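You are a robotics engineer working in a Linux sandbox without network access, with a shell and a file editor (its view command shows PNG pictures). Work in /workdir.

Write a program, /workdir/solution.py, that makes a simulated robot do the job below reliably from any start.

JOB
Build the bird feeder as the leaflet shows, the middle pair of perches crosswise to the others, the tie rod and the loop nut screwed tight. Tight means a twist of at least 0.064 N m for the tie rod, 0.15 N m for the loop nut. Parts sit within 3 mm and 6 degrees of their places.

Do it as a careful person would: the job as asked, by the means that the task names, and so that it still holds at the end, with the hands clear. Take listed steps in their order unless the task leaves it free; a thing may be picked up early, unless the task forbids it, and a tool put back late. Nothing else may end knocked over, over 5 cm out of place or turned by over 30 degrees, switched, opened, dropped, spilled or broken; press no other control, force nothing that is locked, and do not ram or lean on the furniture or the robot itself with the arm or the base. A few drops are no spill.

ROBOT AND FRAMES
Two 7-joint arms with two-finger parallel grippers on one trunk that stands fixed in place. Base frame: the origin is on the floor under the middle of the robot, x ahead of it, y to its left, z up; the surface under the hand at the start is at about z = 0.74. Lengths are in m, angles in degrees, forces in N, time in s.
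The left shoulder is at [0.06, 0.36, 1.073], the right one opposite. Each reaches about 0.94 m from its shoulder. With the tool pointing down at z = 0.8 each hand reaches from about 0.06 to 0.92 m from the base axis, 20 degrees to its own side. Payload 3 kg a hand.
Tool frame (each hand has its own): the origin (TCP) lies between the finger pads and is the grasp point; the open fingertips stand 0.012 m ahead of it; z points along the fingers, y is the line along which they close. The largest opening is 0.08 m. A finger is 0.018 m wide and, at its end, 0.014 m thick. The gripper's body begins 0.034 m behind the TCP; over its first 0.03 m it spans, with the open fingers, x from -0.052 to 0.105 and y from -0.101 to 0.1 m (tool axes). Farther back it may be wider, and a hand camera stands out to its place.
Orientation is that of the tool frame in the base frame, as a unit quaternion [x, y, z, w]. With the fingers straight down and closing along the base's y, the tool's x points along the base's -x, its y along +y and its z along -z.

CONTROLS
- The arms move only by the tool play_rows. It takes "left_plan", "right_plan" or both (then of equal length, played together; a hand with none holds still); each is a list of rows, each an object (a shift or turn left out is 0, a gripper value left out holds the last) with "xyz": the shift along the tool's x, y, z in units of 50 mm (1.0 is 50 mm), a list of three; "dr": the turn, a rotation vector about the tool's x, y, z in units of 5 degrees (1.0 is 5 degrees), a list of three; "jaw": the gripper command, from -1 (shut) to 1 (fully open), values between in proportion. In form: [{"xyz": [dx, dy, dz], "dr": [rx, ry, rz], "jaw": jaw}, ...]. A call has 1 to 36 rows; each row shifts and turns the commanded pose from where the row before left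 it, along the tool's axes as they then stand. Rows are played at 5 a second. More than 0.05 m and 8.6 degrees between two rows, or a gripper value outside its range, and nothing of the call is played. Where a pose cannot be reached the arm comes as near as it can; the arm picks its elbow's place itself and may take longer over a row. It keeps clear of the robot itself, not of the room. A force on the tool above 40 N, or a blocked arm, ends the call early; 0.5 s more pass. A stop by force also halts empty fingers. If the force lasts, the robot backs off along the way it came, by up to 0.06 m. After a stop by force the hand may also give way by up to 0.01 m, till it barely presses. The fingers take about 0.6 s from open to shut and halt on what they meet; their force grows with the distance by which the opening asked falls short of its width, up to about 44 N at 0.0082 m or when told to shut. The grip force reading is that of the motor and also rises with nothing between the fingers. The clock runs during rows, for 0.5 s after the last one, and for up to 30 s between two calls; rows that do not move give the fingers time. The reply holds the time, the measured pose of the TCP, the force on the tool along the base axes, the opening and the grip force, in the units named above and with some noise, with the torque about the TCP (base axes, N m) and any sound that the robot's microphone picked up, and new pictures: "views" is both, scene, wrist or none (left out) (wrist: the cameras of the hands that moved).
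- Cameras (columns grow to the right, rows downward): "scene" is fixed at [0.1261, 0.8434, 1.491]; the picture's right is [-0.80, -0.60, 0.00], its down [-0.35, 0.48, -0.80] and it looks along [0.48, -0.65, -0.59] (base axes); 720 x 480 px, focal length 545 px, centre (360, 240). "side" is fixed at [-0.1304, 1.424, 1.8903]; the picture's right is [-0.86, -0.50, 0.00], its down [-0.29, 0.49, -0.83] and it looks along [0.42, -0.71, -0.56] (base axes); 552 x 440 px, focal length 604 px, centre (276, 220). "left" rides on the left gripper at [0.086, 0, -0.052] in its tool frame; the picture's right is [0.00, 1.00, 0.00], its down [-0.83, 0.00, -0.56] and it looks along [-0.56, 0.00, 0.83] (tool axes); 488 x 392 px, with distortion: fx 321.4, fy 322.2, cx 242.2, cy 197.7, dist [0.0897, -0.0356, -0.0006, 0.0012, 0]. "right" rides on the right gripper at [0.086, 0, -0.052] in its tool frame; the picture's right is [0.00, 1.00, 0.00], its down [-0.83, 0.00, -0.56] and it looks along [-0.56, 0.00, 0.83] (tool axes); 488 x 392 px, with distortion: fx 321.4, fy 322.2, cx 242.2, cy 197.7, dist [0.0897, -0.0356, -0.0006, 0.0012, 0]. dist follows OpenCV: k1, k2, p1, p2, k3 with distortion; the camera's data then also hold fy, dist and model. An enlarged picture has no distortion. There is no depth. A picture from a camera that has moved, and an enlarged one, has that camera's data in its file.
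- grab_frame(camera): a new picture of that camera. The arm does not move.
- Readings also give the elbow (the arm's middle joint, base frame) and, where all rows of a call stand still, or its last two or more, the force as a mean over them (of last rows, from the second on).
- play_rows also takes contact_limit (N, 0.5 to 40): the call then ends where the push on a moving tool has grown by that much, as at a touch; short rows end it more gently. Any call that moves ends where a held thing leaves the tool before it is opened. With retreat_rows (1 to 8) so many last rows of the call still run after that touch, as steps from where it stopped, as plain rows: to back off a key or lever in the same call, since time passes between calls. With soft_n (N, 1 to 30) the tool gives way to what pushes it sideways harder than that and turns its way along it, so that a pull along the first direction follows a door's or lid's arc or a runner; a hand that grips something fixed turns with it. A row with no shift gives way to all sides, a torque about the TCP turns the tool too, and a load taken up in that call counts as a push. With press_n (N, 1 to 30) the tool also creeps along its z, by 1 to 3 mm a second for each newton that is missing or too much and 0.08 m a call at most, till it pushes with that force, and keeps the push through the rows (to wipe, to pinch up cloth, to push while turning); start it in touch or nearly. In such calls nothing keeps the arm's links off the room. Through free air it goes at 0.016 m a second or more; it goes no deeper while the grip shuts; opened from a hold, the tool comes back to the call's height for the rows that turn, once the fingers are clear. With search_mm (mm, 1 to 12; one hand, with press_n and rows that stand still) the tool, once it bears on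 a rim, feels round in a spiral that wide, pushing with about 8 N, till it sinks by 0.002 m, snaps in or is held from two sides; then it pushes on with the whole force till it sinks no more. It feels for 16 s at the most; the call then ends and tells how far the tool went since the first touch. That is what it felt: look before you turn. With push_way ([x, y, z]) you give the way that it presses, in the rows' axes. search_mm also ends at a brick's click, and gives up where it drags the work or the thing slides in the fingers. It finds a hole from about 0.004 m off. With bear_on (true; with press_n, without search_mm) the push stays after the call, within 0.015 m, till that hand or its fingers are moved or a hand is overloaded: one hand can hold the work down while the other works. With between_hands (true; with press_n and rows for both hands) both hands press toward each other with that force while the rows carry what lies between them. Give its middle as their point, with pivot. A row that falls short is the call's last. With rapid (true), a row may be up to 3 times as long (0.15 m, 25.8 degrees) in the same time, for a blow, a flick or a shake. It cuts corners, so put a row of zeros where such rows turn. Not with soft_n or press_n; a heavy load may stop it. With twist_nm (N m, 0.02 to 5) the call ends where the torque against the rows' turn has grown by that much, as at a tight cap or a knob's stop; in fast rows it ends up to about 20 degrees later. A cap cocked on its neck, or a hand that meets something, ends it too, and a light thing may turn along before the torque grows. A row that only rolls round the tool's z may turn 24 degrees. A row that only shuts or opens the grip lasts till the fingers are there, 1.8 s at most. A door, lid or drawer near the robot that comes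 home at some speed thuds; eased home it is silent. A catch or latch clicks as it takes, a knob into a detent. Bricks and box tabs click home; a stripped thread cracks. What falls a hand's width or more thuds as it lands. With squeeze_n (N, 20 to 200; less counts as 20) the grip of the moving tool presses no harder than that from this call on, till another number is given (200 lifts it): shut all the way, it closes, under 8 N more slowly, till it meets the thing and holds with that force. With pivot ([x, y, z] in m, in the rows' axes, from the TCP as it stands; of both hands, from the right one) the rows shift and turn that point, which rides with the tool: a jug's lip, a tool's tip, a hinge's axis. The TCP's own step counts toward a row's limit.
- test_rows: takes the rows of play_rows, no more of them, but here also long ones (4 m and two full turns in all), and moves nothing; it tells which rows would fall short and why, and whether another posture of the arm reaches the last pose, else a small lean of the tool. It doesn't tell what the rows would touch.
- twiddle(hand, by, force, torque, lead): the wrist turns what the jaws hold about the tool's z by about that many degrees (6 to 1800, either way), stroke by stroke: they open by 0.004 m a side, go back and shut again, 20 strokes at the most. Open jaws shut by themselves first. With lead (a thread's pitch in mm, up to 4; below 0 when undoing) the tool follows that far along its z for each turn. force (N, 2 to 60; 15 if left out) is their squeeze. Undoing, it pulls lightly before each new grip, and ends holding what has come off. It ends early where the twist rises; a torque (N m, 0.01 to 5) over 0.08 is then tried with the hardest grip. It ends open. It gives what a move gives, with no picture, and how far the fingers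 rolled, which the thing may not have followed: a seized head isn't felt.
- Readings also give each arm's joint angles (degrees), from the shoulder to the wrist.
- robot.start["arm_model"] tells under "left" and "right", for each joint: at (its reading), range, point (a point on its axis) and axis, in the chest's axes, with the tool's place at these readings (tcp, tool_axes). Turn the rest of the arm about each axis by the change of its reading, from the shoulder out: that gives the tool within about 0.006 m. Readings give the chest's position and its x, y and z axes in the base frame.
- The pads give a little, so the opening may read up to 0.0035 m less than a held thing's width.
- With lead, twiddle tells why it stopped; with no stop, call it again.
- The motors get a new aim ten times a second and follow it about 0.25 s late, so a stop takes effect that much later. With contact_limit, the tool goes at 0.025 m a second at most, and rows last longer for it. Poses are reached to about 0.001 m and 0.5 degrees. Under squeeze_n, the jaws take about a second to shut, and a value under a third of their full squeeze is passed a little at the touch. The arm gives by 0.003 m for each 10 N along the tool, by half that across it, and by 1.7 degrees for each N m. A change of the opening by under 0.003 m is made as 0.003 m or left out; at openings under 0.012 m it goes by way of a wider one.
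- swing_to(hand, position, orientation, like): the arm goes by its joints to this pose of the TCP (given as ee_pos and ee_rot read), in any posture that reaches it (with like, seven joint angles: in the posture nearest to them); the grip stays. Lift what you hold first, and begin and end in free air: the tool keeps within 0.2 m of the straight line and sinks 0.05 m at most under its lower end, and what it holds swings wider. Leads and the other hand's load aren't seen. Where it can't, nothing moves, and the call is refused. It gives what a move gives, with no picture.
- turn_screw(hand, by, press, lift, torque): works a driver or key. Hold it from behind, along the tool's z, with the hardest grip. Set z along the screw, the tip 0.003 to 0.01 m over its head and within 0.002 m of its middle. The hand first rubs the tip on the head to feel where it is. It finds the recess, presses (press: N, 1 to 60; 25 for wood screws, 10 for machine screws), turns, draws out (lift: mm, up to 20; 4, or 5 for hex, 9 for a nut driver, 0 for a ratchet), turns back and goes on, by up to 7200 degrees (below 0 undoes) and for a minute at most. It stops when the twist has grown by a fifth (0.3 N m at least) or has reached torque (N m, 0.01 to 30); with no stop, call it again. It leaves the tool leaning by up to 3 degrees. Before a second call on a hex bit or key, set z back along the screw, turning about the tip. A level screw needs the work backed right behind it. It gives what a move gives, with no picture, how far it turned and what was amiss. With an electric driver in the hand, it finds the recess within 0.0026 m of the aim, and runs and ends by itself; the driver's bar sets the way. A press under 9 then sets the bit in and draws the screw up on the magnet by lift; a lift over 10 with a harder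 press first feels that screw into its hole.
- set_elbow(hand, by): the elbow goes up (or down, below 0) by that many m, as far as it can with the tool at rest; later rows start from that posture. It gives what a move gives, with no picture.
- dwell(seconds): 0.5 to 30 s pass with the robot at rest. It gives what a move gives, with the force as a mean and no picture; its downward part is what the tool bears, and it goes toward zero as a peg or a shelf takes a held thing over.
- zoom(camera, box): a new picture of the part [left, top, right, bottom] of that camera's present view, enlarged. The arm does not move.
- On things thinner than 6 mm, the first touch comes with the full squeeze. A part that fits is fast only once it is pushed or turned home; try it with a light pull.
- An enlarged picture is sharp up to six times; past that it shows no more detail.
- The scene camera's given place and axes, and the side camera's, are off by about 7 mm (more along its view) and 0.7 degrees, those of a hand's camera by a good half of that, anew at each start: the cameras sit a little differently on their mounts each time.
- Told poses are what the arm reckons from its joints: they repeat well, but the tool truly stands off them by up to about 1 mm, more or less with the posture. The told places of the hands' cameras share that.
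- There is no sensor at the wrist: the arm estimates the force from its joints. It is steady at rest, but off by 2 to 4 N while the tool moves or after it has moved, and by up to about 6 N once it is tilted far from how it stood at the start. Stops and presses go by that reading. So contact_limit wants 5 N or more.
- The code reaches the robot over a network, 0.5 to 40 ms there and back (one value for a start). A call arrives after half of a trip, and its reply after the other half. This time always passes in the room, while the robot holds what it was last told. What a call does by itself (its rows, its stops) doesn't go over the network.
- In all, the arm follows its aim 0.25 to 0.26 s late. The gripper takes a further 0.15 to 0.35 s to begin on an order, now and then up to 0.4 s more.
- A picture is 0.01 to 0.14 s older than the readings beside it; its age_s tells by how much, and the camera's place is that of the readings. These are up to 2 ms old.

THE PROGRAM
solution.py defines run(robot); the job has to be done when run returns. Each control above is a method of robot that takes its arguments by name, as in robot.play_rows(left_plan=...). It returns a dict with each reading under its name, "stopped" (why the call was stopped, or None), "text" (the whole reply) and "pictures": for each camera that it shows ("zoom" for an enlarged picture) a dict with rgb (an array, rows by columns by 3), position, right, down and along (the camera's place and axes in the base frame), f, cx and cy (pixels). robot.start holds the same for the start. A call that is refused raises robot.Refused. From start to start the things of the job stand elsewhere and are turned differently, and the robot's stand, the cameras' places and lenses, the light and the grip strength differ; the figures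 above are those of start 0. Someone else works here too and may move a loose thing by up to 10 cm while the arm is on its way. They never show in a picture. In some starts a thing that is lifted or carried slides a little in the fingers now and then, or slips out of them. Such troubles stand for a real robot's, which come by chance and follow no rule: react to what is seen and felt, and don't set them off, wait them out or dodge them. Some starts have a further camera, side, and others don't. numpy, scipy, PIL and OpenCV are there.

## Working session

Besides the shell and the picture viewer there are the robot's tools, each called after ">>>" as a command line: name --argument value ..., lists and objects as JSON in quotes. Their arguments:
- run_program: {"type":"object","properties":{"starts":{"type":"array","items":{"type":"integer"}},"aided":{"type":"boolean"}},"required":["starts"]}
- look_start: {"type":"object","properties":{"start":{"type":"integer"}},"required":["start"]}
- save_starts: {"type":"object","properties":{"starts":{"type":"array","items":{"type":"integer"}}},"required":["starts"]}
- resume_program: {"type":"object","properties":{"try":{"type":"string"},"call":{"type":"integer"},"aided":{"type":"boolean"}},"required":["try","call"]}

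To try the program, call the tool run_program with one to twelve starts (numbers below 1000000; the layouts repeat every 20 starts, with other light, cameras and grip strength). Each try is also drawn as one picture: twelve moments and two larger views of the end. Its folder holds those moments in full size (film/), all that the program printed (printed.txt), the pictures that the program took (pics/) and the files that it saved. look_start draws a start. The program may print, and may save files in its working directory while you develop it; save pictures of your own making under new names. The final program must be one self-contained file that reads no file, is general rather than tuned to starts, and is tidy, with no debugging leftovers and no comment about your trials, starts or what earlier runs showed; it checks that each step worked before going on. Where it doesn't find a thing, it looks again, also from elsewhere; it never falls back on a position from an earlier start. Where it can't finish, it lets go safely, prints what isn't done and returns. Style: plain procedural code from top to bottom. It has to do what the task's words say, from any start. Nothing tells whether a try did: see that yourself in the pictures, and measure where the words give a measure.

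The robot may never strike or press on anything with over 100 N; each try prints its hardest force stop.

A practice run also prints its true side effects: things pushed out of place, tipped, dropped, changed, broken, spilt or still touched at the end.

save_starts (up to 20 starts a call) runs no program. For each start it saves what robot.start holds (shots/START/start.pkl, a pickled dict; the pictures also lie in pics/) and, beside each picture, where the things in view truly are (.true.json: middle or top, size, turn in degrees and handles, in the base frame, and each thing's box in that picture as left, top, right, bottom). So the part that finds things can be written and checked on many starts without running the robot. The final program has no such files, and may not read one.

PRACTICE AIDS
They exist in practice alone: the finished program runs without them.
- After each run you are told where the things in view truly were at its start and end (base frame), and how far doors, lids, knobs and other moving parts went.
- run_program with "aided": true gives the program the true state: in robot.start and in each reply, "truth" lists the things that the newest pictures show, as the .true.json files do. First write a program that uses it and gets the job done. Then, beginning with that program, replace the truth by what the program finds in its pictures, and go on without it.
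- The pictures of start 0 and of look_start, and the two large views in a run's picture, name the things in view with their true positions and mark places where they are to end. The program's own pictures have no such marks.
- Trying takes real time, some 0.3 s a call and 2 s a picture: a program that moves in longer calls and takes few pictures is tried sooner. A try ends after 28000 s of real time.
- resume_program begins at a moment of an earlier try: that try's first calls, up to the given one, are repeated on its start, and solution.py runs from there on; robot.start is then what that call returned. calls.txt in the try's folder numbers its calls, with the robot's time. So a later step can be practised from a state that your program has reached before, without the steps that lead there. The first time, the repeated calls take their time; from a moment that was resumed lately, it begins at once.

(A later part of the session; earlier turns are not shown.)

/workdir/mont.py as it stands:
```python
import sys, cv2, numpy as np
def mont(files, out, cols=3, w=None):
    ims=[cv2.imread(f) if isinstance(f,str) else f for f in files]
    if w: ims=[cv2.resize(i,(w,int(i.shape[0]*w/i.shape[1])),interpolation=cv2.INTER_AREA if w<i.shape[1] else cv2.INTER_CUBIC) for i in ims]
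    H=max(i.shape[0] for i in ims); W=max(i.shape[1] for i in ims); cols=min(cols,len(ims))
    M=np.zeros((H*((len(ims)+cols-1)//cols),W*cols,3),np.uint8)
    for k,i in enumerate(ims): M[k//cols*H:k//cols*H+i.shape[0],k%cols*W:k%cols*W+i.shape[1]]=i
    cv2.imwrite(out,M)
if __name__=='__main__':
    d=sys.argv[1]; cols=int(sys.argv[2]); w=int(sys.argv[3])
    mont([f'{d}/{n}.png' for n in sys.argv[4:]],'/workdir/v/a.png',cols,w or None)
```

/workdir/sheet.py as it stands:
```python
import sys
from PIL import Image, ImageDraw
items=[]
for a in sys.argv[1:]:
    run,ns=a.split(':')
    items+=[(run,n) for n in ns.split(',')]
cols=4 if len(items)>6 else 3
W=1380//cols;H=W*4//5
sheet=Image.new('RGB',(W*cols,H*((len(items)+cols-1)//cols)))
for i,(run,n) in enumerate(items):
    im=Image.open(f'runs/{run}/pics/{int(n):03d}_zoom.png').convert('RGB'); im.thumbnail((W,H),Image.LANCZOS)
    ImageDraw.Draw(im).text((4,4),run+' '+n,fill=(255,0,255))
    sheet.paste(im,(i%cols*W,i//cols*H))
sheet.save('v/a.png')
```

```bash
cd /workdir && cat src/60_look*
```

```text
# ---------------------------------------------------------------- looking with the hand cameras

SEEN = 0.33         # the share of a thing's edges that a picture has to show
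CLEARLY = 0.48      # the same for a built part that another one is lined up by


def hand_screens(hand, place, count=None):
    """The triangles of the first of a hand's boxes, a little enlarged, with the tool at a pose."""
    boxes = [(frame, half + (2 * MM, 0, 3 * MM)) for frame, half in hand_boxes(gap(hand))[:count]]
    return apply(place, box_triangles(boxes))


def view_from(hand, place):
    """What a hand's camera takes in with the tool at a pose, without a picture."""
    focal, centre, size = STATE["lens", hand]
    screens = np.concatenate([hand_screens(hand, place, 6), hand_screens(other(hand), tool_pose(other(hand)))])
    return {"pose": place @ CAMERA @ STATE["mount", hand], "f": focal, "centre": centre, "size": size, "hand": hand,
            "screens": screens}


def photograph(robot, hand, points=None):
    """A view without distortion from a hand's camera: of all that it sees, or enlarged round some points."""
    view = view_from(hand, tool_pose(hand))
    size = view["size"]
    middle, half = size / 2, size / 2
    if points is not None:
        pixels = project(view, points)[0]
        low, high = np.clip(pixels.min(0), 0, size), np.clip(pixels.max(0), 0, size)
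        half = size / 2 * np.clip(np.max((high - low + 24) / size) * 1.15, 0.22, 1.0)
        middle = np.clip((low + high) / 2, half, size - half)
    picture = robot.zoom(camera=hand, box=np.r_[middle - half, middle + half].tolist())["pictures"]["zoom"]
    axes = Rotation.from_matrix(np.array([picture["right"], picture["down"], picture["along"]]).T).as_matrix()
    told = pose(picture["position"], axes)
    view.update(rgb=picture["rgb"], f=picture["f"], centre=np.array([picture["cx"], picture["cy"]]) - 0.5,
                size=np.array(picture["rgb"].shape[1::-1]), told=told, pose=told @ STATE["mount", hand])
    return view


def corners_of(things):
    return np.concatenate([apply(thing["pose"], SHAPES[thing["kind"]]["corners"]) for thing in things])


def joined(things, frame):
    """The shapes of some things as one, in a frame."""
    parts = [(SHAPES[thing["kind"]], inverse(frame) @ thing["pose"]) for thing in things]
    return {"triangles": np.concatenate([apply(place, shape["triangles"]) for shape, place in parts]),
            "ends": np.concatenate([apply(place, shape["ends"]) for shape, place in parts]),
            "normals": np.concatenate([shape["normals"] @ place[:3, :3].T for shape, place in parts]),
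            "crease": np.concatenate([shape["crease"] for shape, _ in parts])}


def measure(views, things, frame, spread, search):
    """The motion that takes some things, as one, to where the views show them, and the share of edges found.

    spread: how far (mm, degrees) they may be off along and about the frame's axes. search: in mm.
    """
    others = triangles_of(t for t in STATE["things"] if not any(t is thing for thing in things))
    place, share = fit_edges(views, joined(things, frame), frame, np.multiply(spread, [MM] * 3 + [1] * 3), search * MM,
                             frame[:3, :3], others)
    return place @ inverse(frame), share


def share_shown(views, things):
    """The share of some things' edges that the views show just where the things are thought to be."""
    return measure(views, things, things[0]["pose"], [0.01] * 6, 0)[1]


def move_things(things, motion):
    for thing in things:
        place = motion @ thing["pose"]
        thing["pose"] = pose(place[:3, 3], Rotation.from_matrix(place[:3, :3]).as_matrix())


def free_hands(point):
    """The empty hands, the one nearer to a point first."""
    return [hand for hand in (HANDS if point[1] > 0 else HANDS[::-1]) if not held_by(hand)]


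def facing(point, distance, tilt, yaw):
    """A pose of the tool in which its camera faces a point."""
    return shift(*point) @ tool(yaw, tilt) @ shift(*-(CAMERA @ (0, 0, distance, 1))[:3])


def look_at(robot, hands, point, distances, tilts, yaws=range(0, 360, 30), away_from=()):
    """Brings a camera to face a point with nothing high in between, unlike some earlier views; gives its hand."""
    tools = [facing(point, distance, tilt, yaw) for distance in distances for tilt in tilts for yaw in yaws]
    holder = next(filter(held_by, HANDS), None)
    tree, choices = surroundings(extra=arm_cloud(holder, posture(holder), gap(holder)) if holder else None), []
    for hand in hands:
        for cost, number, goal in workable(hand, [[place] for place in tools], hand_boxes(gap(hand)), tree, 0.02):
            eye = (tools[number] @ CAMERA)[:3, 3]
            sight = np.linspace(point + 0.07 * unit(eye - point), eye, 20)
            cost += 2 * (tree.query(sight)[0].min() < 0.02)
            cost += sum(4 * (unit(eye - point) @ unit(view["pose"][:3, 3] - point) > 0.88) for view in away_from)
            choices.append({"hand": hand, "posture": goal,
                            "cost": 0.5 * cost + 2 * detour(hand, goal) + 0.6 * hands.index(hand)})
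    return travel_to_first(robot, sorted(choices, key=cost_of))["hand"]


def watching_postures(thing, place):
    """Postures from which the free hand's camera sees a held part over its place from the side, the best first."""
    holder, hand = thing["hand"], other(thing["hand"])
    options = [(distance, tilt, side * angle, roll) for distance in (0.26, 0.36, 0.48) for tilt in (16, 27, 38)
               for side in (1, -1) for angle in range(45, 136, 15) for roll in (0, 60, -60, 180)]
    tools = [facing(place[:3, 3], distance, tilt, heading(place) + 180 + angle) @ CAMERA @ turn("z", roll)
             @ inverse(CAMERA) for distance, tilt, angle, roll in options]
    arm = arm_cloud(holder, posture(holder), gap(holder))
    tree = surroundings(extra=np.concatenate([arm + offset - 0.015 * UP for offset in 0.04 * BALL[:8]]))
    over = shift(z=0.018) @ place
    screens = np.concatenate([triangles_of(t for t in STATE["things"] if t is not thing),
                              hand_screens(holder, over @ inverse(thing["hold"]))])
    probes, links, choices = apply(over, SHAPES[thing["kind"]]["cloud"]), cKDTree(arm), []
    for cost, number, goal in workable(hand, [[each] for each in tools], hand_boxes(gap(hand)), tree, 0.02, 200):
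        view, (distance, _, angle, _) = view_from(hand, tools[number]), options[number]
        shown = 1 - hidden(view, probes, screens).mean()
        if shown > 0.4 and links.query(np.linspace(place[:3, 3], view["pose"][:3, 3])[25:])[0].min() > 0.025:
            choices.append((0.3 * cost + detour(hand, goal) + distance + abs(abs(angle) - 80) / 90 - 3 * shown, goal))
    return [goal for _, goal in sorted(choices, key=lambda choice: choice[0])]


def post_watcher(robot, thing, place):
    """Brings the free hand's camera to watch a held part go into its place; gives that hand, or None."""
    hand = other(thing["hand"])
    for goal in watching_postures(thing, place)[:3]:
        try:
            swing_there(robot, hand, goal)
            return hand
        except NoRoute as hitch:
            print("Watching from elsewhere:", hitch)
    return None


def view_on(robot, hand, support, points):
    """A view of some points, set right by where it shows a built part, if it does."""
    view = photograph(robot, hand, points)
    motion, share = measure([view], [support], support["pose"], (3, 3, 3, 0.3, 0.3, 0.5), 8)
    if share > CLEARLY:
        view["pose"] = inverse(motion) @ view["pose"]
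    return view


def sweep(robot, offset=(0.0, 0.0)):
    """Wide views of the whole table."""
    views = []
    for hand in free_hands((0, 1)):
        side = 1 if hand == "left" else -1
        set_opening(robot, hand, 0.079)
        for x, y in ((0.68, 0.14), (0.68, 0.42), (0.38, 0.46), (0.38, 0.14)):
            try:
                look_at(robot, [hand], np.array([x + offset[0], side * (y + offset[1]), TABLE]), (0.5,), (-28, -14),
                        range(0, 360, 45))
                views.append(photograph(robot, hand))
            except Hitch as hitch:
                print("A view is left out:", hitch)
    return views


def calibrate(hand, views, dish):
    """Finds how the camera sits on its mount, and where the dish is, from views of the dish; tells if they agree."""
    prior = np.diag(1 / np.r_[0.003, 0.003, 0.007, np.radians([0.3, 0.3, 0.3]),
                              0.02, 0.02, 0.0005, np.radians([0.05, 0.05, 5])])
    amounts, guess = np.zeros(12), dish["pose"]
    for size in (0.008, 0.002):
        rows, values = [prior], [-prior @ amounts]
        for view in views:
            spread = (size, size, 1.3 * size, 1, 1, 3)
            place, share = fit_edges([view], SHAPES["dish"], dish["pose"], spread, 1.7 * size)
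            if share < 0.5:
                continue
            matrix = edge_equations(view, place, *edge_samples(view, SHAPES["dish"], place), 1.8)[0]
            spread = np.linalg.inv(matrix.T @ matrix + np.eye(6)) + np.diag(np.r_[[0.0004] * 3, [0.002] * 3] ** 2)
            weights = np.linalg.cholesky(np.linalg.inv(spread)).T
            axes, lever = view["pose"][:3, :3], np.cross(np.eye(3), place[:3, 3] - view["pose"][:3, 3])
            rows.append(weights @ np.block([[-axes, lever @ axes, np.eye(3), np.zeros((3, 3))],
                                            [np.zeros((3, 3)), -axes, np.zeros((3, 3)), np.eye(3)]]))
            values.append(weights @ np.r_[place[:3, 3] - dish["pose"][:3, 3],
                                          rotation_vector(place[:3, :3] @ dish["pose"][:3, :3].T)])
        matrix, offsets = np.vstack(rows), np.concatenate(values)
        change = np.linalg.lstsq(matrix, offsets, rcond=None)[0]
        amounts = amounts + change
        STATE["mount", hand] = twist(amounts[:6])
        dish["pose"] = pose(guess[:3, 3] + amounts[6:9], twist(amounts[6:])[:3, :3] @ guess[:3, :3])
        for view in views:
            view["pose"] = view["told"] @ STATE["mount", hand]
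    return len(rows) > 3 and np.abs(matrix @ change - offsets).max() < 6


def level(place):
    """The pose of a thing that stands upright on the table."""
    return shift(*place[:2, 3], TABLE) @ turn("z", heading(place))


def calibrate_on_dish(robot, hand):
    for _ in range(3):
        dish = find(robot, "dish")[0]
        STATE["mount", hand], dish["pose"], views = np.eye(4), level(dish["pose"]), []
        for yaw, tilt, distance in ((0, -30, 0.33), (90, -5, 0.19), (180, -34, 0.2), (270, -5, 0.19), (0, 10, 0.17)):
            try:
                look_at(robot, [hand], dish["pose"][:3, 3] + 0.02 * UP, (distance, distance + 0.06), (tilt, tilt - 15),
                        (yaw - 30, yaw, yaw + 30))
                views.append(photograph(robot, hand, corners_of([dish])))
            except Hitch as hitch:
                print("A view is left out:", hitch)
        if calibrate(hand, views, dish):
            dish["pose"] = level(dish["pose"])
            return
        STATE["mount", hand] = np.eye(4)
        forget(dish)
    raise Hitch(f"the {hand} camera's views of the dish don't agree")


def search(robot, offset=(0.0, 0.0)):
    """Looks over the whole table for the loose parts, and whether the tie rod is in its stand."""
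    views = sweep(robot, offset)
    for rod in [rod for rod in things_of("rod") if rod.get("standing")]:
        if measure(views, [rod], rod["pose"], (1, 1, 1, 2, 2, 0.01), 12)[1] < 0.38:
            forget(rod)
    for view in views:
        update_things(view)


def find(robot, kind):
    """The loose things of a kind; if none is known, the table is searched, from other places each time."""
    for offset in ((0.0, 0.0), (-0.08, 0.1), (0.08, -0.1), None):
        things = [thing for thing in things_of(kind) if not thing.get("built")]
        if things:
            return things
        if offset:
            search(robot, offset)
    raise Hitch(f"no {kind} is to be seen")


def tell_ends_apart(robot, hand, rod):
    """Finds where the lying tie rod's ends are, and which is which by the lengths of their threads."""
    middle, spread = shift(*SHAPES["rod"]["middle"]), (0.005, 0.005, 0.001, 1, 1, 0.01)
    for reach in (0.06, 0.012):
        views = [photograph(robot, hand, apply(rod["pose"], [(0, 0, z - reach - 0.015), (0, 0, z + reach + 0.015)]))
                 for z in (0.005, 0.28)]
        guesses = [rod["pose"] @ middle @ turn("x", angle) @ inverse(middle) @ shift(z=slide)
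                   for angle in (0, 180) for slide in np.arange(-reach, reach + MM, 4 * MM)]
        rod["pose"] = max(guesses, key=lambda guess: fit_edges(views, SHAPES["rod ends"], guess, spread, 0.004,
                                                               guess[:3, :3])[1])
    rod["rivals"] = []


def find_bore(robot, tube):
    """Finds which way a lying tube runs: its outline is a cube's, but it is clear only along its bore."""
    middle, bore = middle_of("tube", tube["pose"]), tube["pose"][:3, 2]
    yaws = np.degrees(np.arctan2(bore[1], bore[0])) + np.arange(0, 360, 90)
    view = photograph(robot, look_at(robot, free_hands(middle), middle, (0.22, 0.3), (26, 32), yaws))
    clouded = read_mask(view, colour_masks(view)["pale"], middle + 0.002 * BALL)[0].mean() > 0.5
    if clouded == (abs(unit(middle - view["pose"][:3, 3]) @ bore) > 0.5):
        tube["pose"] = shift(*middle) @ turn("z", 90) @ shift(*-middle) @ tube["pose"]
    tube["rivals"] = []


def look_closely(robot, thing):
    """Looks anew, from near by, at what lies where a loose thing was seen."""
    middle = middle_of(thing["kind"], thing["pose"])
    distance = 0.19 + 1.2 * SHAPES[thing["kind"]]["radius"]
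    hand = look_at(robot, free_hands(middle), middle, (distance, distance + 0.05), (-20, -5),
                   away_from=STATE["misleading"][-2:])
    set_opening(robot, hand, 0.079)
    view = photograph(robot, hand)
    for near in loose_things():
        if np.linalg.norm(middle_of(near["kind"], near["pose"]) - middle) < 0.025:
            forget(near)
    update_things(view)
    nearby = [near for near in loose_things() if np.linalg.norm(middle_of(near["kind"], near["pose"]) - middle) < 0.06]
    for near in nearby:
        near["views"] = [view]
        if near["kind"] == "rod":
            tell_ends_apart(robot, hand, near)
        if near["kind"] == "tube" and abs(near["pose"][2, 2]) < 0.5:
            find_bore(robot, near)
    if not any(near["kind"] == thing["kind"] for near in nearby):
        update_things(photograph(robot, look_at(robot, [hand], middle, (0.42, 0.48), (-25, -10), away_from=[view])))


def survey(robot):
    """Finds the leaflet, the rack and the parts, from high over them all, and calibrates the cameras."""
    views = []
    for offset in ((0.0, 0.0), (0.07, -0.08), (-0.07, 0.08)):
        views += sweep(robot, offset)
        if not things_of("leaflet"):
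            find_leaflet(views)
        if not things_of("rack"):
            find_rack(views)
        if things_of("leaflet") and things_of("rack"):
            break
    for view in views:
        update_things(view)
    STATE["floor"] = TABLE + 0.055
    for hand in HANDS[::-1]:
        calibrate_on_dish(robot, hand)
    max(things_of("dish"), key=lambda dish: dish["score"])["built"] = True
    for view in views:
        view["pose"] = view["told"] @ STATE["mount", view["hand"]]
    for rack in things_of("rack"):
        rack["pose"] = level(fit_edges(views, SHAPES["rack"], rack["pose"], (0.01, 0.01, 0.001, 0.2, 0.2, 3), 0.012)[0])
        things_of("rod")[0]["pose"] = rack["pose"] @ shift(z=0.004)
    for thing in loose_things():
        forget(thing)
    for view in views:
        update_things(view)
    STATE["floor"] = TABLE + 0.0015
    likeliest = [thing for kind, number in NUMBERS.items()
                 for thing in sorted(things_of(kind), key=lambda thing: -thing["score"])[:number]]
    STATE["area"] = Delaunay([thing["pose"][:2, 3] for thing in likeliest
                              if thing["score"] > 0.5 or thing.get("built")])


def begin(robot):
    STATE.clear()
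    STATE.update(now=robot.start, things=[], shunned=[], misleading=[], troubles=[], refused=[], astray=False,
                 clearings=0, floor=TABLE + ROD_TOP + 0.02, wall=1.0)
    set_up_arms(robot.start)
    for hand, side in (("left", 1), ("right", -1)):
        picture = robot.start["pictures"][hand]
        centre, size = np.array([picture["cx"], picture["cy"]]), np.array(picture["rgb"].shape[1::-1])
        STATE["lens", hand] = picture["f"], centre, size
        STATE["mount", hand], STATE["trail", hand] = np.eye(4), []
        STATE["home", hand] = reach_paths(hand, [[shift(0.33, 0.58 * side, 1.17) @ tool(0)]], surroundings())[0][0]
```

```bash
cd /workdir && python3 sheet.py 040_start473:819,822,831,834,836,871; cat runs/040_start473/pics/834_zoom.json | head -c 600
```

```text
{"position": [0.6551, -0.134, 1.2561], "right": [-0.5023, -0.8648, 0.0018], "down": [-0.7143, 0.4161, 0.5627], "along": [-0.4874, 0.2813, -0.8266], "f": 330.7, "cx": 242.8, "cy": 197.2, "age_s": 0.038}
```

View /workdir/v/a.png

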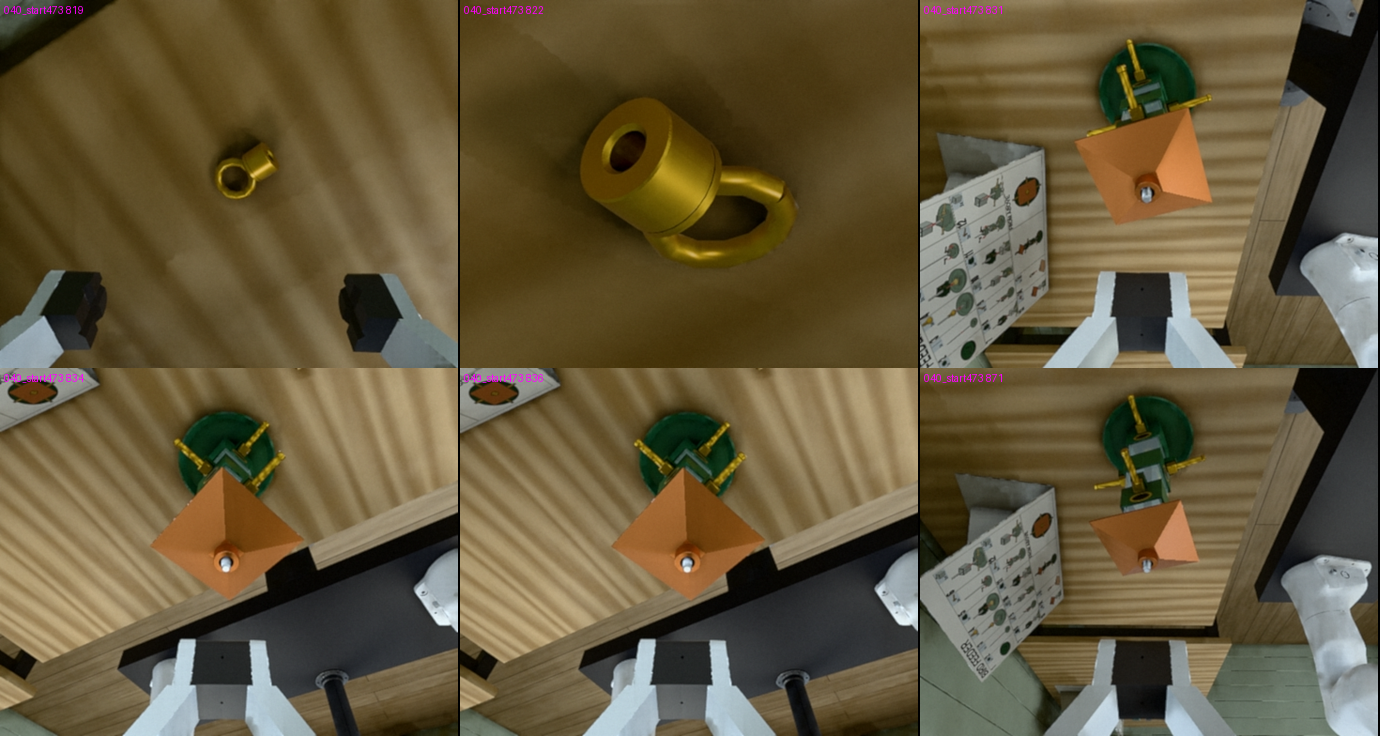

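```bash
cd /workdir && sed -n '/^def nudge/,/^def [a-z_]*(.*):$/p' solution.py | head -70; grep -n "^def " src/70_handle* src/42_arms*; grep -n '"wall"' solution.py; sed -n '/^def workable/,/^def /p' solution.py; cat dev.py | head -60; for n in 819 822; do cat runs/040_start473/pics/${n}_zoom.json; echo; done; ls runs/040_start473/pics | grep png | sort -n | tail -52 | head -31| tr '\n' ' ' | sed 's/_zoom.png//g'
```

```text
def nudge(robot, thing):
    """Pushes a part that lies too cramped for any grip along the table; tells whether there was a way to do that."""
    ways = ways_to_nudge(thing)
    if not ways:
        return False
    way = travel_to_first(robot, sorted(ways, key=cost_of))
    hand, path = way["hand"], way["path"]
    shut(robot, hand, 20)
    if feel_to(robot, hand, path[1]):
        feel_to(robot, hand, path[3], limit=7.0)
    STATE["way out", hand] = [shift(z=0.09) @ tool_pose(hand)]
    way_out(robot, hand)
    thing.update(pose=shift(*0.6 * (path[3] - path[1])[:3, 3]) @ thing["pose"], views=[])
    return True


def free_places(thing, near, rest, spots=6):
src/70_handle.py:8:def approach(place, grip):
src/70_handle.py:14:def troubles_at(hand, place):
src/70_handle.py:20:def find_ways(hand, kind, places, grips, tree, path_to=approach, margin=0.003):
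src/70_handle.py:38:def cost_of(way):
src/70_handle.py:42:def best_of_each_grip(ways):
src/70_handle.py:46:def ways_to_take(thing, hand, grips, margin=0.002):
src/70_handle.py:50:def ways_to_move(thing):
src/70_handle.py:60:def present_grip(thing):
src/70_handle.py:64:def sharpen(robot, hand, thing):
src/70_handle.py:84:def measure_hold(views, thing):
src/70_handle.py:106:def look_at_hold(robot, thing):
src/70_handle.py:116:def grasp(robot, hand, thing, grip):
src/70_handle.py:126:def way_out(robot, hand):
src/70_handle.py:132:def reach_for(robot, thing, way):
src/70_handle.py:152:def take(robot, thing, way):
src/70_handle.py:165:def look_again(robot, thing):
src/70_handle.py:171:def ways_to_nudge(thing):
src/70_handle.py:188:def nudge(robot, thing):
src/70_handle.py:204:def free_places(thing, near, rest, spots=6):
src/70_handle.py:221:def ways_to_put(thing, near, places=()):
src/70_handle.py:231:def hold_aside(robot, hand):
src/70_handle.py:239:def put_down(robot, hand, places=()):
src/70_handle.py:259:def plan_relay(thing, takes, fitters, spots=6):
src/70_handle.py:273:def backed(place):
src/70_handle.py:278:def meeting_poses(kind, giver, given, taken):
src/70_handle.py:289:def plan_meeting(kind, giver, given, grips):
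src/70_handle.py:318:def plan_handover(thing, takes, fitters):
src/70_handle.py:330:def hand_over(robot, giver, grips):
src/70_handle.py:358:def righting_grips(kind):
src/70_handle.py:365:def rearrange(robot, thing, takes, fitters):
src/42_arms.py:8:def set_up_arms(start):
src/42_arms.py:20:def chain(hand, postures):
src/42_arms.py:35:def strain(hand, postures):
src/42_arms.py:41:def awkwardness(hand, postures):
src/42_arms.py:46:def solve(hand, targets, seeds, easing=0):
src/42_arms.py:68:def arm_balls(hand, postures):
src/42_arms.py:80:def cloud_of(things):
src/42_arms.py:84:def arm_cloud(hand, posture, opening):
src/42_arms.py:90:def surroundings(*without, extra=None):
src/42_arms.py:97:def hand_room(tools, boxes, tree, floor=None):
src/42_arms.py:115:def arm_room(hand, postures, tree):
src/42_arms.py:125:def reach_paths(hand, paths, tree):
src/42_arms.py:148:def workable(hand, paths, boxes, tree, margin=0.003, most=60):
src/42_arms.py:167:def swing_is_clear(hand, first, last, boxes, tree):
src/42_arms.py:188:def waypoints(hand, first, last, count):
src/42_arms.py:204:def find_route(hand, first, last, boxes, tree):
400:                                  STATE["wall"] - frames[:, 0, 3] - extent[:, 0]])
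416:    table, wall = middles[..., 2] - min(STATE["floor"], 0.95), STATE["wall"] - middles[..., 0]
1017:    return 0.17 < point[0] < STATE["wall"] and abs(point[1]) < 0.8
1104:        STATE["wall"] = place[0, 3] + 0.25
def workable(hand, paths, boxes, tree, margin=0.003, most=60):
    """The paths along which the hand keeps a margin and the arm can go, as (cost, number, first posture)."""
    if not paths:
        return []
    paths = np.array(paths)
    room = np.full(len(paths), FAR)
    for k in reversed(range(paths.shape[1])):
        live = room >= margin
        room[live] = np.minimum(room[live], hand_room(paths[live, k], boxes, tree))
    numbers = np.flatnonzero(room >= margin)
    if len(numbers) > most:
        numbers = numbers[np.linspace(0, len(numbers) - 1, most).astype(int)]
    if not len(numbers):
        return []
    postures, costs = reach_paths(hand, paths[numbers], tree)
    costs += 0.004 / (room[numbers] + 0.001)
    return [(costs[k], numbers[k], postures[k]) for k in np.argsort(costs) if np.isfinite(costs[k])]


def swing_is_clear(hand, first, last, boxes, tree):
import pickle, glob, sys, os, time, json
for f in sorted(glob.glob('/workdir/src/*.py')): exec(compile(open(f).read(),f,'exec'))
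from mont import mont
np.set_printoptions(precision=4,suppress=True,linewidth=160)
def loadraw(p): return pickle.load(open(p+'.pkl','rb'))
def rawview(p):
    c=loadraw(p); A=np.array([c['right'],c['down'],c['along']]).T; U,_,V=np.linalg.svd(A)
    return dict(rgb=c['rgb'],f=c['f'],centre=np.array([c['cx'],c['cy']])-0.5,pose=pose(c['position'],U@V),raw=c)
def draw(view,items,scale=2,screens=NOTHING):
    im=cv2.resize(view['rgb'][:,:,::-1].copy(),None,fx=scale,fy=scale,interpolation=cv2.INTER_CUBIC)
    for shape,place in items:
        pts,_=edge_samples(view,shape,place,screens,count=400)
        for u in project(view,apply(place,pts))[0]: cv2.circle(im,tuple(np.round(((u+0.5)*scale-0.5)*16).astype(int).tolist()),14,(255,0,255),-1,cv2.LINE_AA,4)
    return im
def sview(p):
    c=loadraw(p); v=rawview(p); r=c['read']
    if 'dist' in c:
        K=np.array([[c['f'],0,c['cx']-.5],[0,c['fy'],c['cy']-.5],[0,0,1]]); K2=K.copy(); K2[0,0]=K2[1,1]=v['f']=c['f']*1.05
        v['rgb']=cv2.undistort(c['rgb'],K,np.array(c['dist'],float),None,K2)
    T={h:pose(r[h+'_ee_pos'],Rotation.from_quat(r[h+'_ee_rot']).as_matrix()) for h in HANDS}
    h=min(HANDS,key=lambda h:np.linalg.norm((T[h]@CAMERA)[:3,3]-v['pose'][:3,3])); v['hand']=h; v['wide']=v['f']<450; v['tool']=T[h]
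    v['screens']=apply(T[h],box_triangles(hand_boxes(r[h+'_finger_gap'])[:4])); return v
def truth(n):
    T={}
    for f in glob.glob(f'shots/{n}/pics/*.true.json'):
        for t in json.load(open(f))['things']: T[t['name'],tuple(t['centre'])]=t
    return list(T.values())
NAMES={'feeder dish':'dish','tie rod':'rod','perch':'perch','seed tube':'tube','port block':'block','seed cone':'cone','feeder roof':'roof','loop nut':'nut'}
def true_thing(t):
    k=NAMES[t['name']]; R=turn('z',t['yaw'])@(turn('x',180) if t['tilt']>150 else turn('y',t['tilt']) if k=='perch' else np.eye(4))
    return dict(kind=k,pose=shift(*t['centre'])@R@shift(*-SHAPES[k]['middle']),score=1.0)
def true_world(n):
    STATE.clear(); STATE.update(shunned=[],troubles=[],refused=[],misleading=[]); STATE['floor']=TABLE+.0015; st=pickle.load(open(f'shots/{n}/start.pkl','rb')); set_up_arms(st)
    STATE['things']=[true_thing(t) for t in truth(n)]; rod=things_of('rod')[0]; rod['standing']=True
    yaw=[heading(p['pose']) for p in things_of('perch') if lean_of(p['pose'])<3]; yaw=np.degrees(np.angle(np.sum(np.exp(1j*np.radians(yaw)))))-90
    STATE['things'].append(dict(kind='rack',fixed=True,pose=shift(*rod['pose'][:2,3],TABLE)@turn('z',yaw)))
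    x=max(max(t['pose'][0,3] for t in STATE['things'] if t['pose'][1,3]>0.05)+0.06,rod['pose'][0,3]+0.08)
    STATE['things'].append(dict(kind='leaflet',fixed=True,pose=shift(x,0.3,TABLE))); STATE['wall']=x+0.25
    return st
def load(run,n):
    d=pickle.load(open(f'runs/{run}/v{n:03d}.pkl','rb')); v=d['view']; v['rgb']=cv2.imdecode(v['rgb'],1)
    STATE.clear(); STATE.update({"misleading":[],"shunned":[],"troubles":[],"refused":[],**d["state"]}); v['truth']=d['truth']; v['size']=np.array(v['rgb'].shape[1::-1]); return v
def cp(run,name):
    s,_,_=pickle.load(open(f'runs/{run}/cp_{name}.pkl','rb')); STATE.clear(); STATE.update({"misleading":[],"shunned":[],("trail","left"):[],("trail","right"):[],**s})
{"position": [0.9379, -0.2409, 0.9619], "right": [-0.4969, -0.8678, 0.0029], "down": [-0.8416, 0.4827, 0.2422], "along": [-0.2115, 0.1179, -0.9703], "f": 330.7, "cx": 242.8, "cy": 197.2, "age_s": 0.031}
{"position": [0.8038, -0.3762, 0.9585], "right": [-0.8644, 0.5029, 0.0017], "down": [0.3916, 0.671, 0.6297], "along": [0.3155, 0.5449, -0.7769], "f": 1464.3, "cx": 261.6, "cy": 230.4, "age_s": 0.05}
679 680 684 687 695 699 700 703 714 719 724 732 736 737 759 762 766 773 778 780 784 786 788 790 794 796 798 800 803 806 819 
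```

```bash
cd /workdir && sed -n '1,62p;160,202p;255,400p' src/70_handle.py; sed -n '/^FITTING/,/^def /p' solution.py | head -90; sed -n '385,420p;1095,1106p' solution.py
```

```text
# ---------------------------------------------------------------- taking parts, putting them down, handing them over

MIDDLE = np.array([0.45, 0.0, TABLE])       # of the part of the table that both hands reach
MEETING_SPOTS = [(x, y, TABLE + z) for x, z in ((0.42, 0.17), (0.58, 0.17), (0.4, 0.32), (0.56, 0.42))
                 for y in (-0.2, 0.0, 0.2)]


def approach(place, grip):
    """The tool's poses on the way to a grip, from where it takes a last look."""
    end = place @ grip["pose"]
    return [shift(z=0.055) @ end @ shift(z=-0.03), shift(z=0.04) @ end, shift(z=0.02) @ end, end]


def troubles_at(hand, place):
    """How often something has gone wrong with a hand's tool at about this pose."""
    apart = [difference(place, tried) for name, tried in STATE["troubles"] if name == hand]
    return sum(distance < 0.015 and angle < 20 for distance, angle in apart)


def find_ways(hand, kind, places, grips, tree, path_to=approach, margin=0.003):
    """The ways in which a hand can have a part at one of some places in one of some grips, the easiest first.

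    Ways that have gone wrong twice are left out.
    """
    ways = []
    for opening in sorted({grip["opening"] for grip in grips}):
        options = [{"hand": hand, "grip": grip, "number": number, "place": place @ symmetry}
                   for grip in grips if grip["opening"] == opening
                   for number, place in enumerate(places) for symmetry in SYMMETRIES[kind]]
        paths = [path_to(option["place"], option["grip"]) for option in options]
        for cost, k, first in workable(hand, paths, hand_boxes(opening), tree, margin):
            troubles = troubles_at(hand, paths[k][-1])
            if troubles < 2:
                ways.append({**options[k], "cost": cost + troubles, "posture": first})
    return sorted(ways, key=cost_of)


def cost_of(way):
    return way["cost"]


def best_of_each_grip(ways):
    return list({(way["hand"], id(way["grip"])): way for way in ways[::-1]}.values())


def ways_to_take(thing, hand, grips, margin=0.002):
    return find_ways(hand, thing["kind"], [thing["pose"]], grips, surroundings(), margin=margin)


def ways_to_move(thing):
    """For each hand and grip the easiest way to pick a part up, if need be with barely open fingers."""
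    usual = FITTING[thing["kind"]] + CARRYING[thing["kind"]]
    narrow = [{**grip, "opening": grip["width"] + 7 * MM} for grip in usual + PICKING.get(thing["kind"], [])]
    ways = []
    for grips in (usual, narrow):
        ways = ways or [way for hand in HANDS for way in ways_to_take(thing, hand, grips, 0.0005)]
    return sorted(best_of_each_grip(sorted(ways, key=cost_of)), key=cost_of)


def present_grip(thing):
    return {**thing["grip"], "pose": inverse(thing["hold"])}

    STATE["way out", hand] = [shift(z=rise) @ tool_pose(hand)]
    way_out(robot, hand)
    return True


def look_again(robot, thing):
    """Measures a loose part from a second side as well, which tells how high it lies and how it leans."""
    middle = middle_of(thing["kind"], thing["pose"])
    sharpen(robot, look_at(robot, free_hands(middle), middle, (0.2, 0.27), (-10, 5), away_from=thing["views"]), thing)


def ways_to_nudge(thing):
    """Ways in which a hand's shut fingers can come down beside a part and push it to a freer spot."""
    kind, tree, cloud = thing["kind"], surroundings(thing), cloud_of([thing])[1:]
    foot, back = shift(*middle_of(kind, thing["pose"])[:2], cloud[:, 2].min() + 0.014), SHAPES[kind]["radius"] + 0.024
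    stops = [(-back, 0.09), (-back, 0.0), (0.035 - back, 0.0), (0.07 - back, 0.0), (0.07 - back, 0.09)]
    paths, rooms = [], []
    for way in quarters(24):
        room = [min(tree.query(cloud + length * way[:3, 0])[0].min(), FAR) for length in (0, 0.02, 0.05)]
        end = apply(foot @ way, (0.05, 0, 0))
        if min(room[1:]) >= min(room[0] - 0.0015, 0.002) and end[0] > 0.25 and np.linalg.norm(end - MIDDLE) < 0.6:
            paths += [[foot @ way @ shift(along, aside, up) @ tool(yaw, tilt) for along, up in stops]
                      for aside in (0, 0.008, -0.008) for yaw in range(0, 360, 90) for tilt in (0, 20, -20)]
            rooms += room[-1:] * (len(paths) - len(rooms))
    return [{"hand": hand, "posture": first, "path": paths[k], "cost": cost - 2 * rooms[k] / FAR}
            for hand in HANDS for cost, k, first in workable(hand, paths, hand_boxes(0.0), tree, 0.0005)]


def nudge(robot, thing):
    """Pushes a part that lies too cramped for any grip along the table; tells whether there was a way to do that."""
    ways = ways_to_nudge(thing)
    if not ways:
        return False
    way = travel_to_first(robot, sorted(ways, key=cost_of))
    hand, path = way["hand"], way["path"]
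    shut(robot, hand, 20)
    if feel_to(robot, hand, path[1]):
        feel_to(robot, hand, path[3], limit=7.0)
    STATE["way out", hand] = [shift(z=0.09) @ tool_pose(hand)]
    way_out(robot, hand)
    thing.update(pose=shift(*0.6 * (path[3] - path[1])[:3, 3]) @ thing["pose"], views=[])
    return True

    thing["score"] = 0.5
    way_out(robot, hand)


def plan_relay(thing, takes, fitters, spots=6):
    """A way to take a part, and places to lay it on from which a hand can take it to build it in."""
    kind, tree = thing["kind"], surroundings(thing, extra=cloud_of(site()))
    places = free_places(thing, MIDDLE, RESTS[kind][0], spots)
    goals = sorted((way for hand, grips in fitters.items() for way in find_ways(hand, kind, places, grips, tree)),
                   key=cost_of)[:2 * spots]
    plans = []
    for first in takes[:3 * spots]:
        puts = find_ways(first["hand"], kind, [goal["place"] for goal in goals], [first["grip"]], tree)
        if puts:
            plans.append((first["cost"] + puts[0]["cost"], first, [goals[put["number"]]["place"] for put in puts[:3]]))
    return min(plans, key=lambda plan: plan[0])[1:] if plans else None


def backed(place):
    """The tool's poses on its way straight in to a pose."""
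    return [place @ shift(z=-back) for back in (0.06, 0.03, 0.0)]


def meeting_poses(kind, giver, given, taken):
    """A part's poses, round the origin, in which two tools hold it from their own sides; the tie rod hangs upright."""
    middle = (given[:3, 3] + taken[:3, 3]) / 2
    if kind == "rod":
        return [quarter @ shift(*-middle) for quarter in quarters(8)]
    apart = unit(taken[:3, 2] - given[:3, 2]) * (1 if giver == "left" else -1)
    both = unit(-given[:3, 2] - taken[:3, 2] + 0.02 * np.cross(apart, (0.3, 0.5, 0.8)))
    frame = pose(middle, np.column_stack([np.cross(apart, both), apart, both]))
    return [turn("y", roll) @ inverse(frame) for roll in (0, -45, -90)]


def plan_meeting(kind, giver, given, grips):
    """Where two hands can meet so that the other one gets a part in one of some grips: a cost and their ways."""
    taker, tree = other(giver), surroundings()
    crowd = cKDTree(np.concatenate([apply(given["pose"], box_points(hand_boxes(opening)))
                                    for opening in (given["width"], given["opening"])] + [SHAPES[kind]["cloud"]]))
    pairs = [(grip, symmetry) for grip in grips for symmetry in SYMMETRIES[kind][::1 + len(SYMMETRIES[kind]) // 9]]
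    rooms = [hand_room(np.array(backed(symmetry @ grip["pose"])), hand_boxes(grip["opening"]), crowd, -1.0).min()
             for grip, symmetry in pairs]
    options = []
    for k in np.argsort(rooms)[::-1][:4]:
        grip, symmetry = pairs[k]
        options += [(grip, symmetry, shift(*spot) @ place, 0.004 / rooms[k] + 3 * (spot[2] - TABLE))
                    for place in meeting_poses(kind, giver, given["pose"], symmetry @ grip["pose"])
                    for spot in MEETING_SPOTS if rooms[k] > 0.003]
    if not options:
        return None
    boxes = hand_boxes(given["opening"])
    gives = workable(giver, [backed(place @ given["pose"])[::-1] for _, _, place, _ in options],
                     boxes + [part_box(kind, inverse(given["pose"]))], tree, 0.02)
    plans = []
    for cost, number, first in gives[:12]:
        grip, symmetry, place, extra = options[number]
        ways = workable(taker, [backed(place @ symmetry @ grip["pose"])], hand_boxes(grip["opening"]), tree, 0.02)
        if ways and arm_room(taker, ways[0][2][None], cKDTree(arm_cloud(giver, first, given["opening"])))[0] > 0.015:
            plans.append({"cost": cost + ways[0][0] + extra, "postures": (first, ways[0][2]), "grip": grip,
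                          "symmetry": symmetry})
    return min(plans, key=cost_of, default=None)


def plan_handover(thing, takes, fitters):
    """A way to take a part from which the other hand can take it over to build it in."""
    plans = []
    for first in takes:
        meeting = plan_meeting(thing["kind"], first["hand"], first["grip"], fitters.get(other(first["hand"]), []))
        if meeting:
            plans.append((first["cost"] + meeting["cost"], first))
        if len(plans) == 4:
            break
    return min(plans, key=lambda plan: plan[0])[1] if plans else None


def hand_over(robot, giver, grips):
    thing, taker = held_by(giver), other(giver)
    measure_hold([photograph(robot, giver, corners_of([thing]))], thing)
    meeting = plan_meeting(thing["kind"], giver, present_grip(thing), grips)
    if meeting is None:
        raise Hitch(f"the hands can't meet to pass the {thing['kind']}")
    grip, given = meeting["grip"], thing["grip"]
    set_opening(robot, taker, grip["opening"])
    travel(robot, giver, meeting["postures"][0])
    swing_there(robot, taker, meeting["postures"][1])
    views = [photograph(robot, hand, corners_of([thing])) for hand in (giver, taker)]
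    measure_hold(views[:1], thing)
    middle = shift(*middle_of(thing["kind"], thing["pose"]))
    motion, share = measure(views[1:], [thing], middle, (2, 2, 2, 1.5, 1.5, 1.5), 6)
    if share < SEEN:
        raise Hitch(f"the {taker} hand doesn't see the {thing['kind']} that it is to take")
    path = backed(motion @ thing["pose"] @ meeting["symmetry"] @ grip["pose"])
    STATE["way out", taker] = path[:1]
    if not (glide(robot, taker, path[1], 0.01) and feel_to(robot, taker, path[2])):
        raise Hitch(f"the {taker} hand can't get to the {thing['kind']}")
    settle(robot, taker, path[2], 0.0005)
    grasp(robot, taker, thing, grip)
    STATE["way out", taker], STATE["way out", giver] = [], backed(tool_pose(giver))[:1]
    set_opening(robot, giver, given["opening"])
    way_out(robot, giver)
    park(robot, giver)


def righting_grips(kind):
    """The grips in which a part can be laid down the right way up."""
    grips = [grip for grip in FITTING[kind] + CARRYING[kind] if (RESTS[kind][0] @ grip["pose"])[2, 2] < -0.45]
    return [grip for grip in grips if hand_room((RESTS[kind][0] @ grip["pose"])[None], hand_boxes(grip["opening"]),
                                                cKDTree(cloud_of([])))[0] > 0.002]


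def rearrange(robot, thing, takes, fitters):
    """Takes a part that can't be taken as it is to be fitted; hands it to a hand that fits it, or lays it better."""
    kind = thing["kind"]
    first, places = plan_relay(thing, takes, fitters) or (None, ())
    takers = None
    for grips in (fitters, dict.fromkeys(HANDS, righting_grips(kind))):
        if first is None and (first := plan_handover(thing, takes, grips)):
            takers = grips
    if first is None:
        anywhere = RANDOM.permutation(free_places(thing, MIDDLE, RESTS[kind][0]))[:6]
        first, places = plan_relay(thing, takes, fitters, 18) or (takes[0], anywhere)
    if take(robot, thing, first):
        if takers:
            hand_over(robot, first["hand"], takers[other(first["hand"])])
        if takers is not fitters:
            put_down(robot, thing["hand"], places)


FITTING = {
    "rod": [grip(shift(z=260 * MM) @ tool(0), 12, 24)],
    "cone": [grip(shift(7 * MM, 0, 33.5 * MM) @ tool(0, -65), 20, 16)],
    "block": [grip(turn("z", yaw) @ shift(-26 * MM, 0, 28 * MM) @ tool(0, 37), 58) for yaw in (0, 90)],
    "perch": [grip(shift(6.5 * MM, 0, 15 * MM) @ tool(180, 21), 13, 9)],
    "tube": [grip(shift(-22 * MM, 0, 37 * MM) @ tool(0, 40), 50)],
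    "roof": [grip(shift(z=39.5 * MM) @ tool(yaw), 24, 14) for yaw in (0, 45)],
    "nut": [grip(shift(z=32 * MM) @ tool(0), 5.6, 34)],
}
# Grips that only serve to move a part or to hand it over.
CARRYING = {
    "rod": [g for z in (144, 120, 168) for g in pinch((0, 0, z), np.eye(4), 12, (6, 8.5), (-90, 90))],
    "cone": pinch((0, 0, 23), np.eye(4), 20, (3, 8)) + pinch((0, 0, 2), np.eye(4), 40, (2, 7)),
    "block": [g for x in (-15, 0, 15) for g in pinch((x, 0, 19), np.eye(4), 58, (10,), range(0, 360, 30))]
             + pinch((0, 0, 25), turn("z", 90), 58, (4,), range(-60, 61, 30)),
    "perch": pinch((0, 0, 5), np.eye(4), 13, (8,)) + pinch((34, 0, 5), np.eye(4), 7.6, (8.5,))
             + pinch((34, 0, 5), turn("x", 90), 7.6, (8.5,))
             + pinch((22.5, 0, 5), turn("z", 90), 59, (8,), range(0, 360, 30))
             + pinch((21.5, 0, 5), turn("y", -13) @ turn("z", 90), 59, (6,), range(-45, 46, 15)),
    "tube": [g for x in (0, 14) for g in pinch((x, 0, 25), np.eye(4), 50, (20,), range(-90, 91, 15))]
            + pinch((23.5, 0, 25), turn("y", 90) @ turn("z", 90), 50, (0,), (-20, 0, 20)),
    "roof": pinch((0, 0, 33), np.eye(4), 24, (2, 7)) + pinch((0, 0, 2.5), np.eye(4), 58, (10,)),
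    "nut": [g for yaw in (0, 90) for g in pinch((0, 0, 8), turn("z", yaw), 22, (3, 6))],
}
# Further grips for a part that has fallen close to something else.
PICKING = {
    "block": [g for side in (1, -1) for g in pinch((0, 25.5 * side, 19), np.eye(4), 7, (13,))],
    "perch": [g for yaw in (0, 90) for g in pinch((0, 0, -7), turn("z", yaw), 8, (6,))]
             + [g for x in (20, 34, 46) for roll in range(0, 180, 30)
                for g in pinch((x, 0, 5), turn("x", roll), 8, (8.5,))]
             + [grip(shift(22.5 * MM, 0, 5 * MM) @ tool(yaw, tilt) @ shift((head + tip) / 2 * MM, 0, -7 * MM)
                     @ turn("z", (tip - head) * yaw / 90), 59)
                for yaw in (90, -90) for tilt in range(0, 360, 15) for head in (-9, 0, 9) for tip in (-6, 0, 6)],
    "nut": [g for yaw in (30, 60, 120, 150) for g in pinch((0, 0, 8), turn("z", yaw), 22, (6,))],
}


# ---------------------------------------------------------------- the hand's own shape (tool frame)

CAMERA = shift(0.086, 0, -0.052) @ turn("y", -34) @ turn("z", 90)


def block_of(x, y, z, frame=np.eye(4)):

def surroundings(*without, extra=None):
    """A search tree of the points on all the things but these and the held ones."""
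    things = [t for t in STATE["things"] if not t.get("hand") and not any(t is other for other in without)]
    cloud = cloud_of(things + STATE["shunned"])
    return cKDTree(cloud if extra is None else np.concatenate([cloud, extra]))


def hand_room(tools, boxes, tree, floor=None):
    """For each pose of the tool, how far its boxes stay from the table, the wall and the tree's points."""
    room = np.full(len(tools), FAR)
    for place, half in boxes:
        frames = tools @ place
        extent = np.abs(frames[:, :3, :3]) @ half
        room = np.minimum.reduce([room, frames[:, 2, 3] - extent[:, 2] - (floor or STATE["floor"]),
                                  STATE["wall"] - frames[:, 0, 3] - extent[:, 0]])
    for place, half in boxes:
        frames, reach = tools @ place, np.linalg.norm(half) + FAR
        near = (room > 0) & np.isfinite(tree.query(frames[:, :3, 3], distance_upper_bound=reach)[0])
        for k in np.flatnonzero(near):
            points = tree.data[tree.query_ball_point(frames[k, :3, 3], reach + 1e-6, return_sorted=False)]
            outside = np.maximum(np.abs((points - frames[k, :3, 3]) @ frames[k, :3, :3]) - half, 0)
            room[k] = min(room[k], np.sqrt(np.einsum("ij,ij->i", outside, outside).min()))
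    return room


def arm_room(hand, postures, tree):
    """For each posture, how far the arm's links stay from the table, the wall, the trunk and the tree's points."""
    middles, radii = arm_balls(hand, postures)
    trunk = np.linalg.norm(np.maximum(np.abs(middles[..., :2]) - (0.11, 0.17), 0), axis=-1)
    nearest = tree.query(middles, distance_upper_bound=radii.max() + FAR)[0]
    table, wall = middles[..., 2] - min(STATE["floor"], 0.95), STATE["wall"] - middles[..., 0]
    room = np.minimum.reduce([nearest, trunk, table, wall]) - radii
    return np.minimum(room.min(1), FAR)


        for k, probe in enumerate(probes):
            on, off = (places[:, :3, :3] @ point + places[:, :3, 3] for point in apply(LEANING, probe))
            shown = read_mask(view, free, on)[0] & read_mask(view, free, off)[0]
            total[k] += shown & read_mask(view, pale, on)[0] & ~read_mask(view, pale, off)[0]
            count[k] += shown
    score = np.mean(total / (count + 0.5), axis=0)
    if score.max() > 0.42:
        place = fit_edges(views, SHAPES["leaflet"], places[score.argmax()], (0.01, 0.01, 0.003, 0.1, 1, 3), 0.012)[0]
        STATE["things"].append({"kind": "leaflet", "pose": place, "fixed": True, "score": score.max()})
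        STATE["wall"] = place[0, 3] + 0.25
```

```bash
cd /workdir && ls runs/040_start539/pics | grep png | sort -n | awk -F_ '$1>680' | tr '\n' ' ' | sed 's/_zoom.png//g'; grep -n '"tube"\|"roof"\|"block"' src/30_parts.py | head; sed -n '/^def block_/,/^SHAPES/p' src/30_parts.py | head -5; grep -n "TUBE\|ROOF\|BLOCK" -A7 src/30_parts.py | head -70
```

```text
683 688 703 704 706 707 718 719 725 730 735 740 741 744 746 757 761 764 771 775 776 798 802 807 812 818 819 826 830 831 851 945 949 952 956 958 960 963 966 971 975 979 981 983 985 987 992 998 1002 1006 1010 1012 1014 1016 1020 1027 1032 1036 1040 1042 1044 1046 1050 1057 1061 1066 1070 1072 22:    "block": [loft(4, [(26.5, 0), (29, 0), (29, 38), (26.5, 38), (25.4, 37.1), (25.4, 33), (22, 33), (22, 5),
28:    "tube": [loft(4, [(22, 0), (24.2, 0), (25, 0.8), (25, 49.2), (24.2, 50), (22, 50), (22, 0)])],
29:    "roof": [loft(4, [(0, 5), (55, 5), (55, 7), (11.5, 26.6), (0, 26.6)]), loft(4, socket(29, 25.6, 0, 5, 0.01)),
38:NUMBERS = {"dish": 1, "rod": 1, "cone": 1, "block": 3, "perch": 6, "tube": 3, "roof": 1, "nut": 1}
39:COLOURS = {"dish": "green", "block": "green", "cone": "gold", "perch": "gold", "nut": "gold", "roof": "orange",
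40:           "tube": "pale", "rod": "pale"}
50:SYMMETRIES = {"dish": quarters(4), "rod": quarters(12), "cone": quarters(24), "block": quarters(2),
51:              "perch": quarters(1), "roof": quarters(4), "nut": quarters(2),
52:              "tube": quarters(4) + [shift(z=0.05) @ turn("x", 180) @ q for q in quarters(4)]}
63:         "block": rests("block", np.eye(4), turn("x", 180), turn("x", 90)),
```

```bash
cd /workdir && python3 sheet.py 040_start539:798,802,807,812,818,819,826,830,831,851,945,949,952,956,958,1072; sed -n 14,36p src/30_parts.py
```

```text
WIRE = [(12.5 + 2.8 * np.cos(a), 2.8 * np.sin(a)) for a in np.linspace(0, 2 * np.pi, 13)]
SHAPES = {kind: make_shape(lofts) for kind, lofts in {
    "dish": [loft(48, [(0, 0), (71, 0), (80.1, 16.3), (77, 16.3), (68, 5.2), (30, 5.2)]),
             loft(4, [(29, 5.2), (29, 15), (25.2, 15), (25.2, 19.3), (24.5, 20), (5, 20), (4, 19), (4, 10), (0, 10)])],
    "rod": [loft(24, [(0, 0), (4, 0), (4, 8), (5.96, 8), (5.96, 271.9), (3.94, 271.9), (3.94, 287.5), (0, 287.5)])],
    "rod ends": [loft(24, [(0, 0), (4, 0), (4, 8), (5.96, 8), (5.96, 11)]),
                 loft(24, [(5.96, 269), (5.96, 271.9), (3.94, 271.9), (3.94, 287.5), (0, 287.5)])],
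    "cone": [loft(32, [(6.7, 0), (20.2, 0), (20.2, 2), (10.05, 18), (10.05, 28), (6.7, 28), (6.7, 0)])],
    "block": [loft(4, [(26.5, 0), (29, 0), (29, 38), (26.5, 38), (25.4, 37.1), (25.4, 33), (22, 33), (22, 5),
                       (25.4, 5), (25.4, 0.9), (26.5, 0)])]
             + [loft(4, socket(9, 4.4, 0, 12, 1), shift(side * 38 * MM)) for side in (1, -1)],
    "perch": [loft(4, [(0, -11), (4, -11), (4, 0)]), rounded_box(6.95, 9.95, 0.9),
              loft(20, [(3.96, 7), (3.96, 46), (4.3, 46.2), (4.75, 46.7), (4.93, 47.3), (4.93, 50.3), (4.8, 50.95),
                        (4.43, 51.5), (3.88, 51.87), (3.23, 52), (0, 52)], shift(z=4.95 * MM) @ turn("y", 90))],
    "tube": [loft(4, [(22, 0), (24.2, 0), (25, 0.8), (25, 49.2), (24.2, 50), (22, 50), (22, 0)])],
    "roof": [loft(4, [(0, 5), (55, 5), (55, 7), (11.5, 26.6), (0, 26.6)]), loft(4, socket(29, 25.6, 0, 5, 0.01)),
             loft(24, [(11.9, 26.6), (11.9, 40), (6.6, 40), (6.6, 26.6)])],
    "nut": [loft(24, [(0, 12), (4, 12), (4, 1), (5.1, 0), (10.4, 0), (10.9, 0.5), (10.9, 16), (8.6, 18.3), (0, 18.3)]),
            loft(24, WIRE, shift(z=30.5 * MM) @ turn("x", 90))],
    "rack": [box((-22, 248), (-20, 40), (0, 22)), loft(4, [(15, 22), (15, 60), (7, 60), (7, 30)])]
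            + [loft(4, [(6, 22.1), (5, 22.1), (5, 12)], shift((48 + 36 * k) * MM)) for k in range(6)],
    "site": [loft(48, [(90, 0), (90, 110), (41, 110), (41, 210), (6, 210), (6, 300), (0, 300)])],
    "leaflet": [apply(LEANING, box((0, 2), (-210, 210), (5, 302)))],
```

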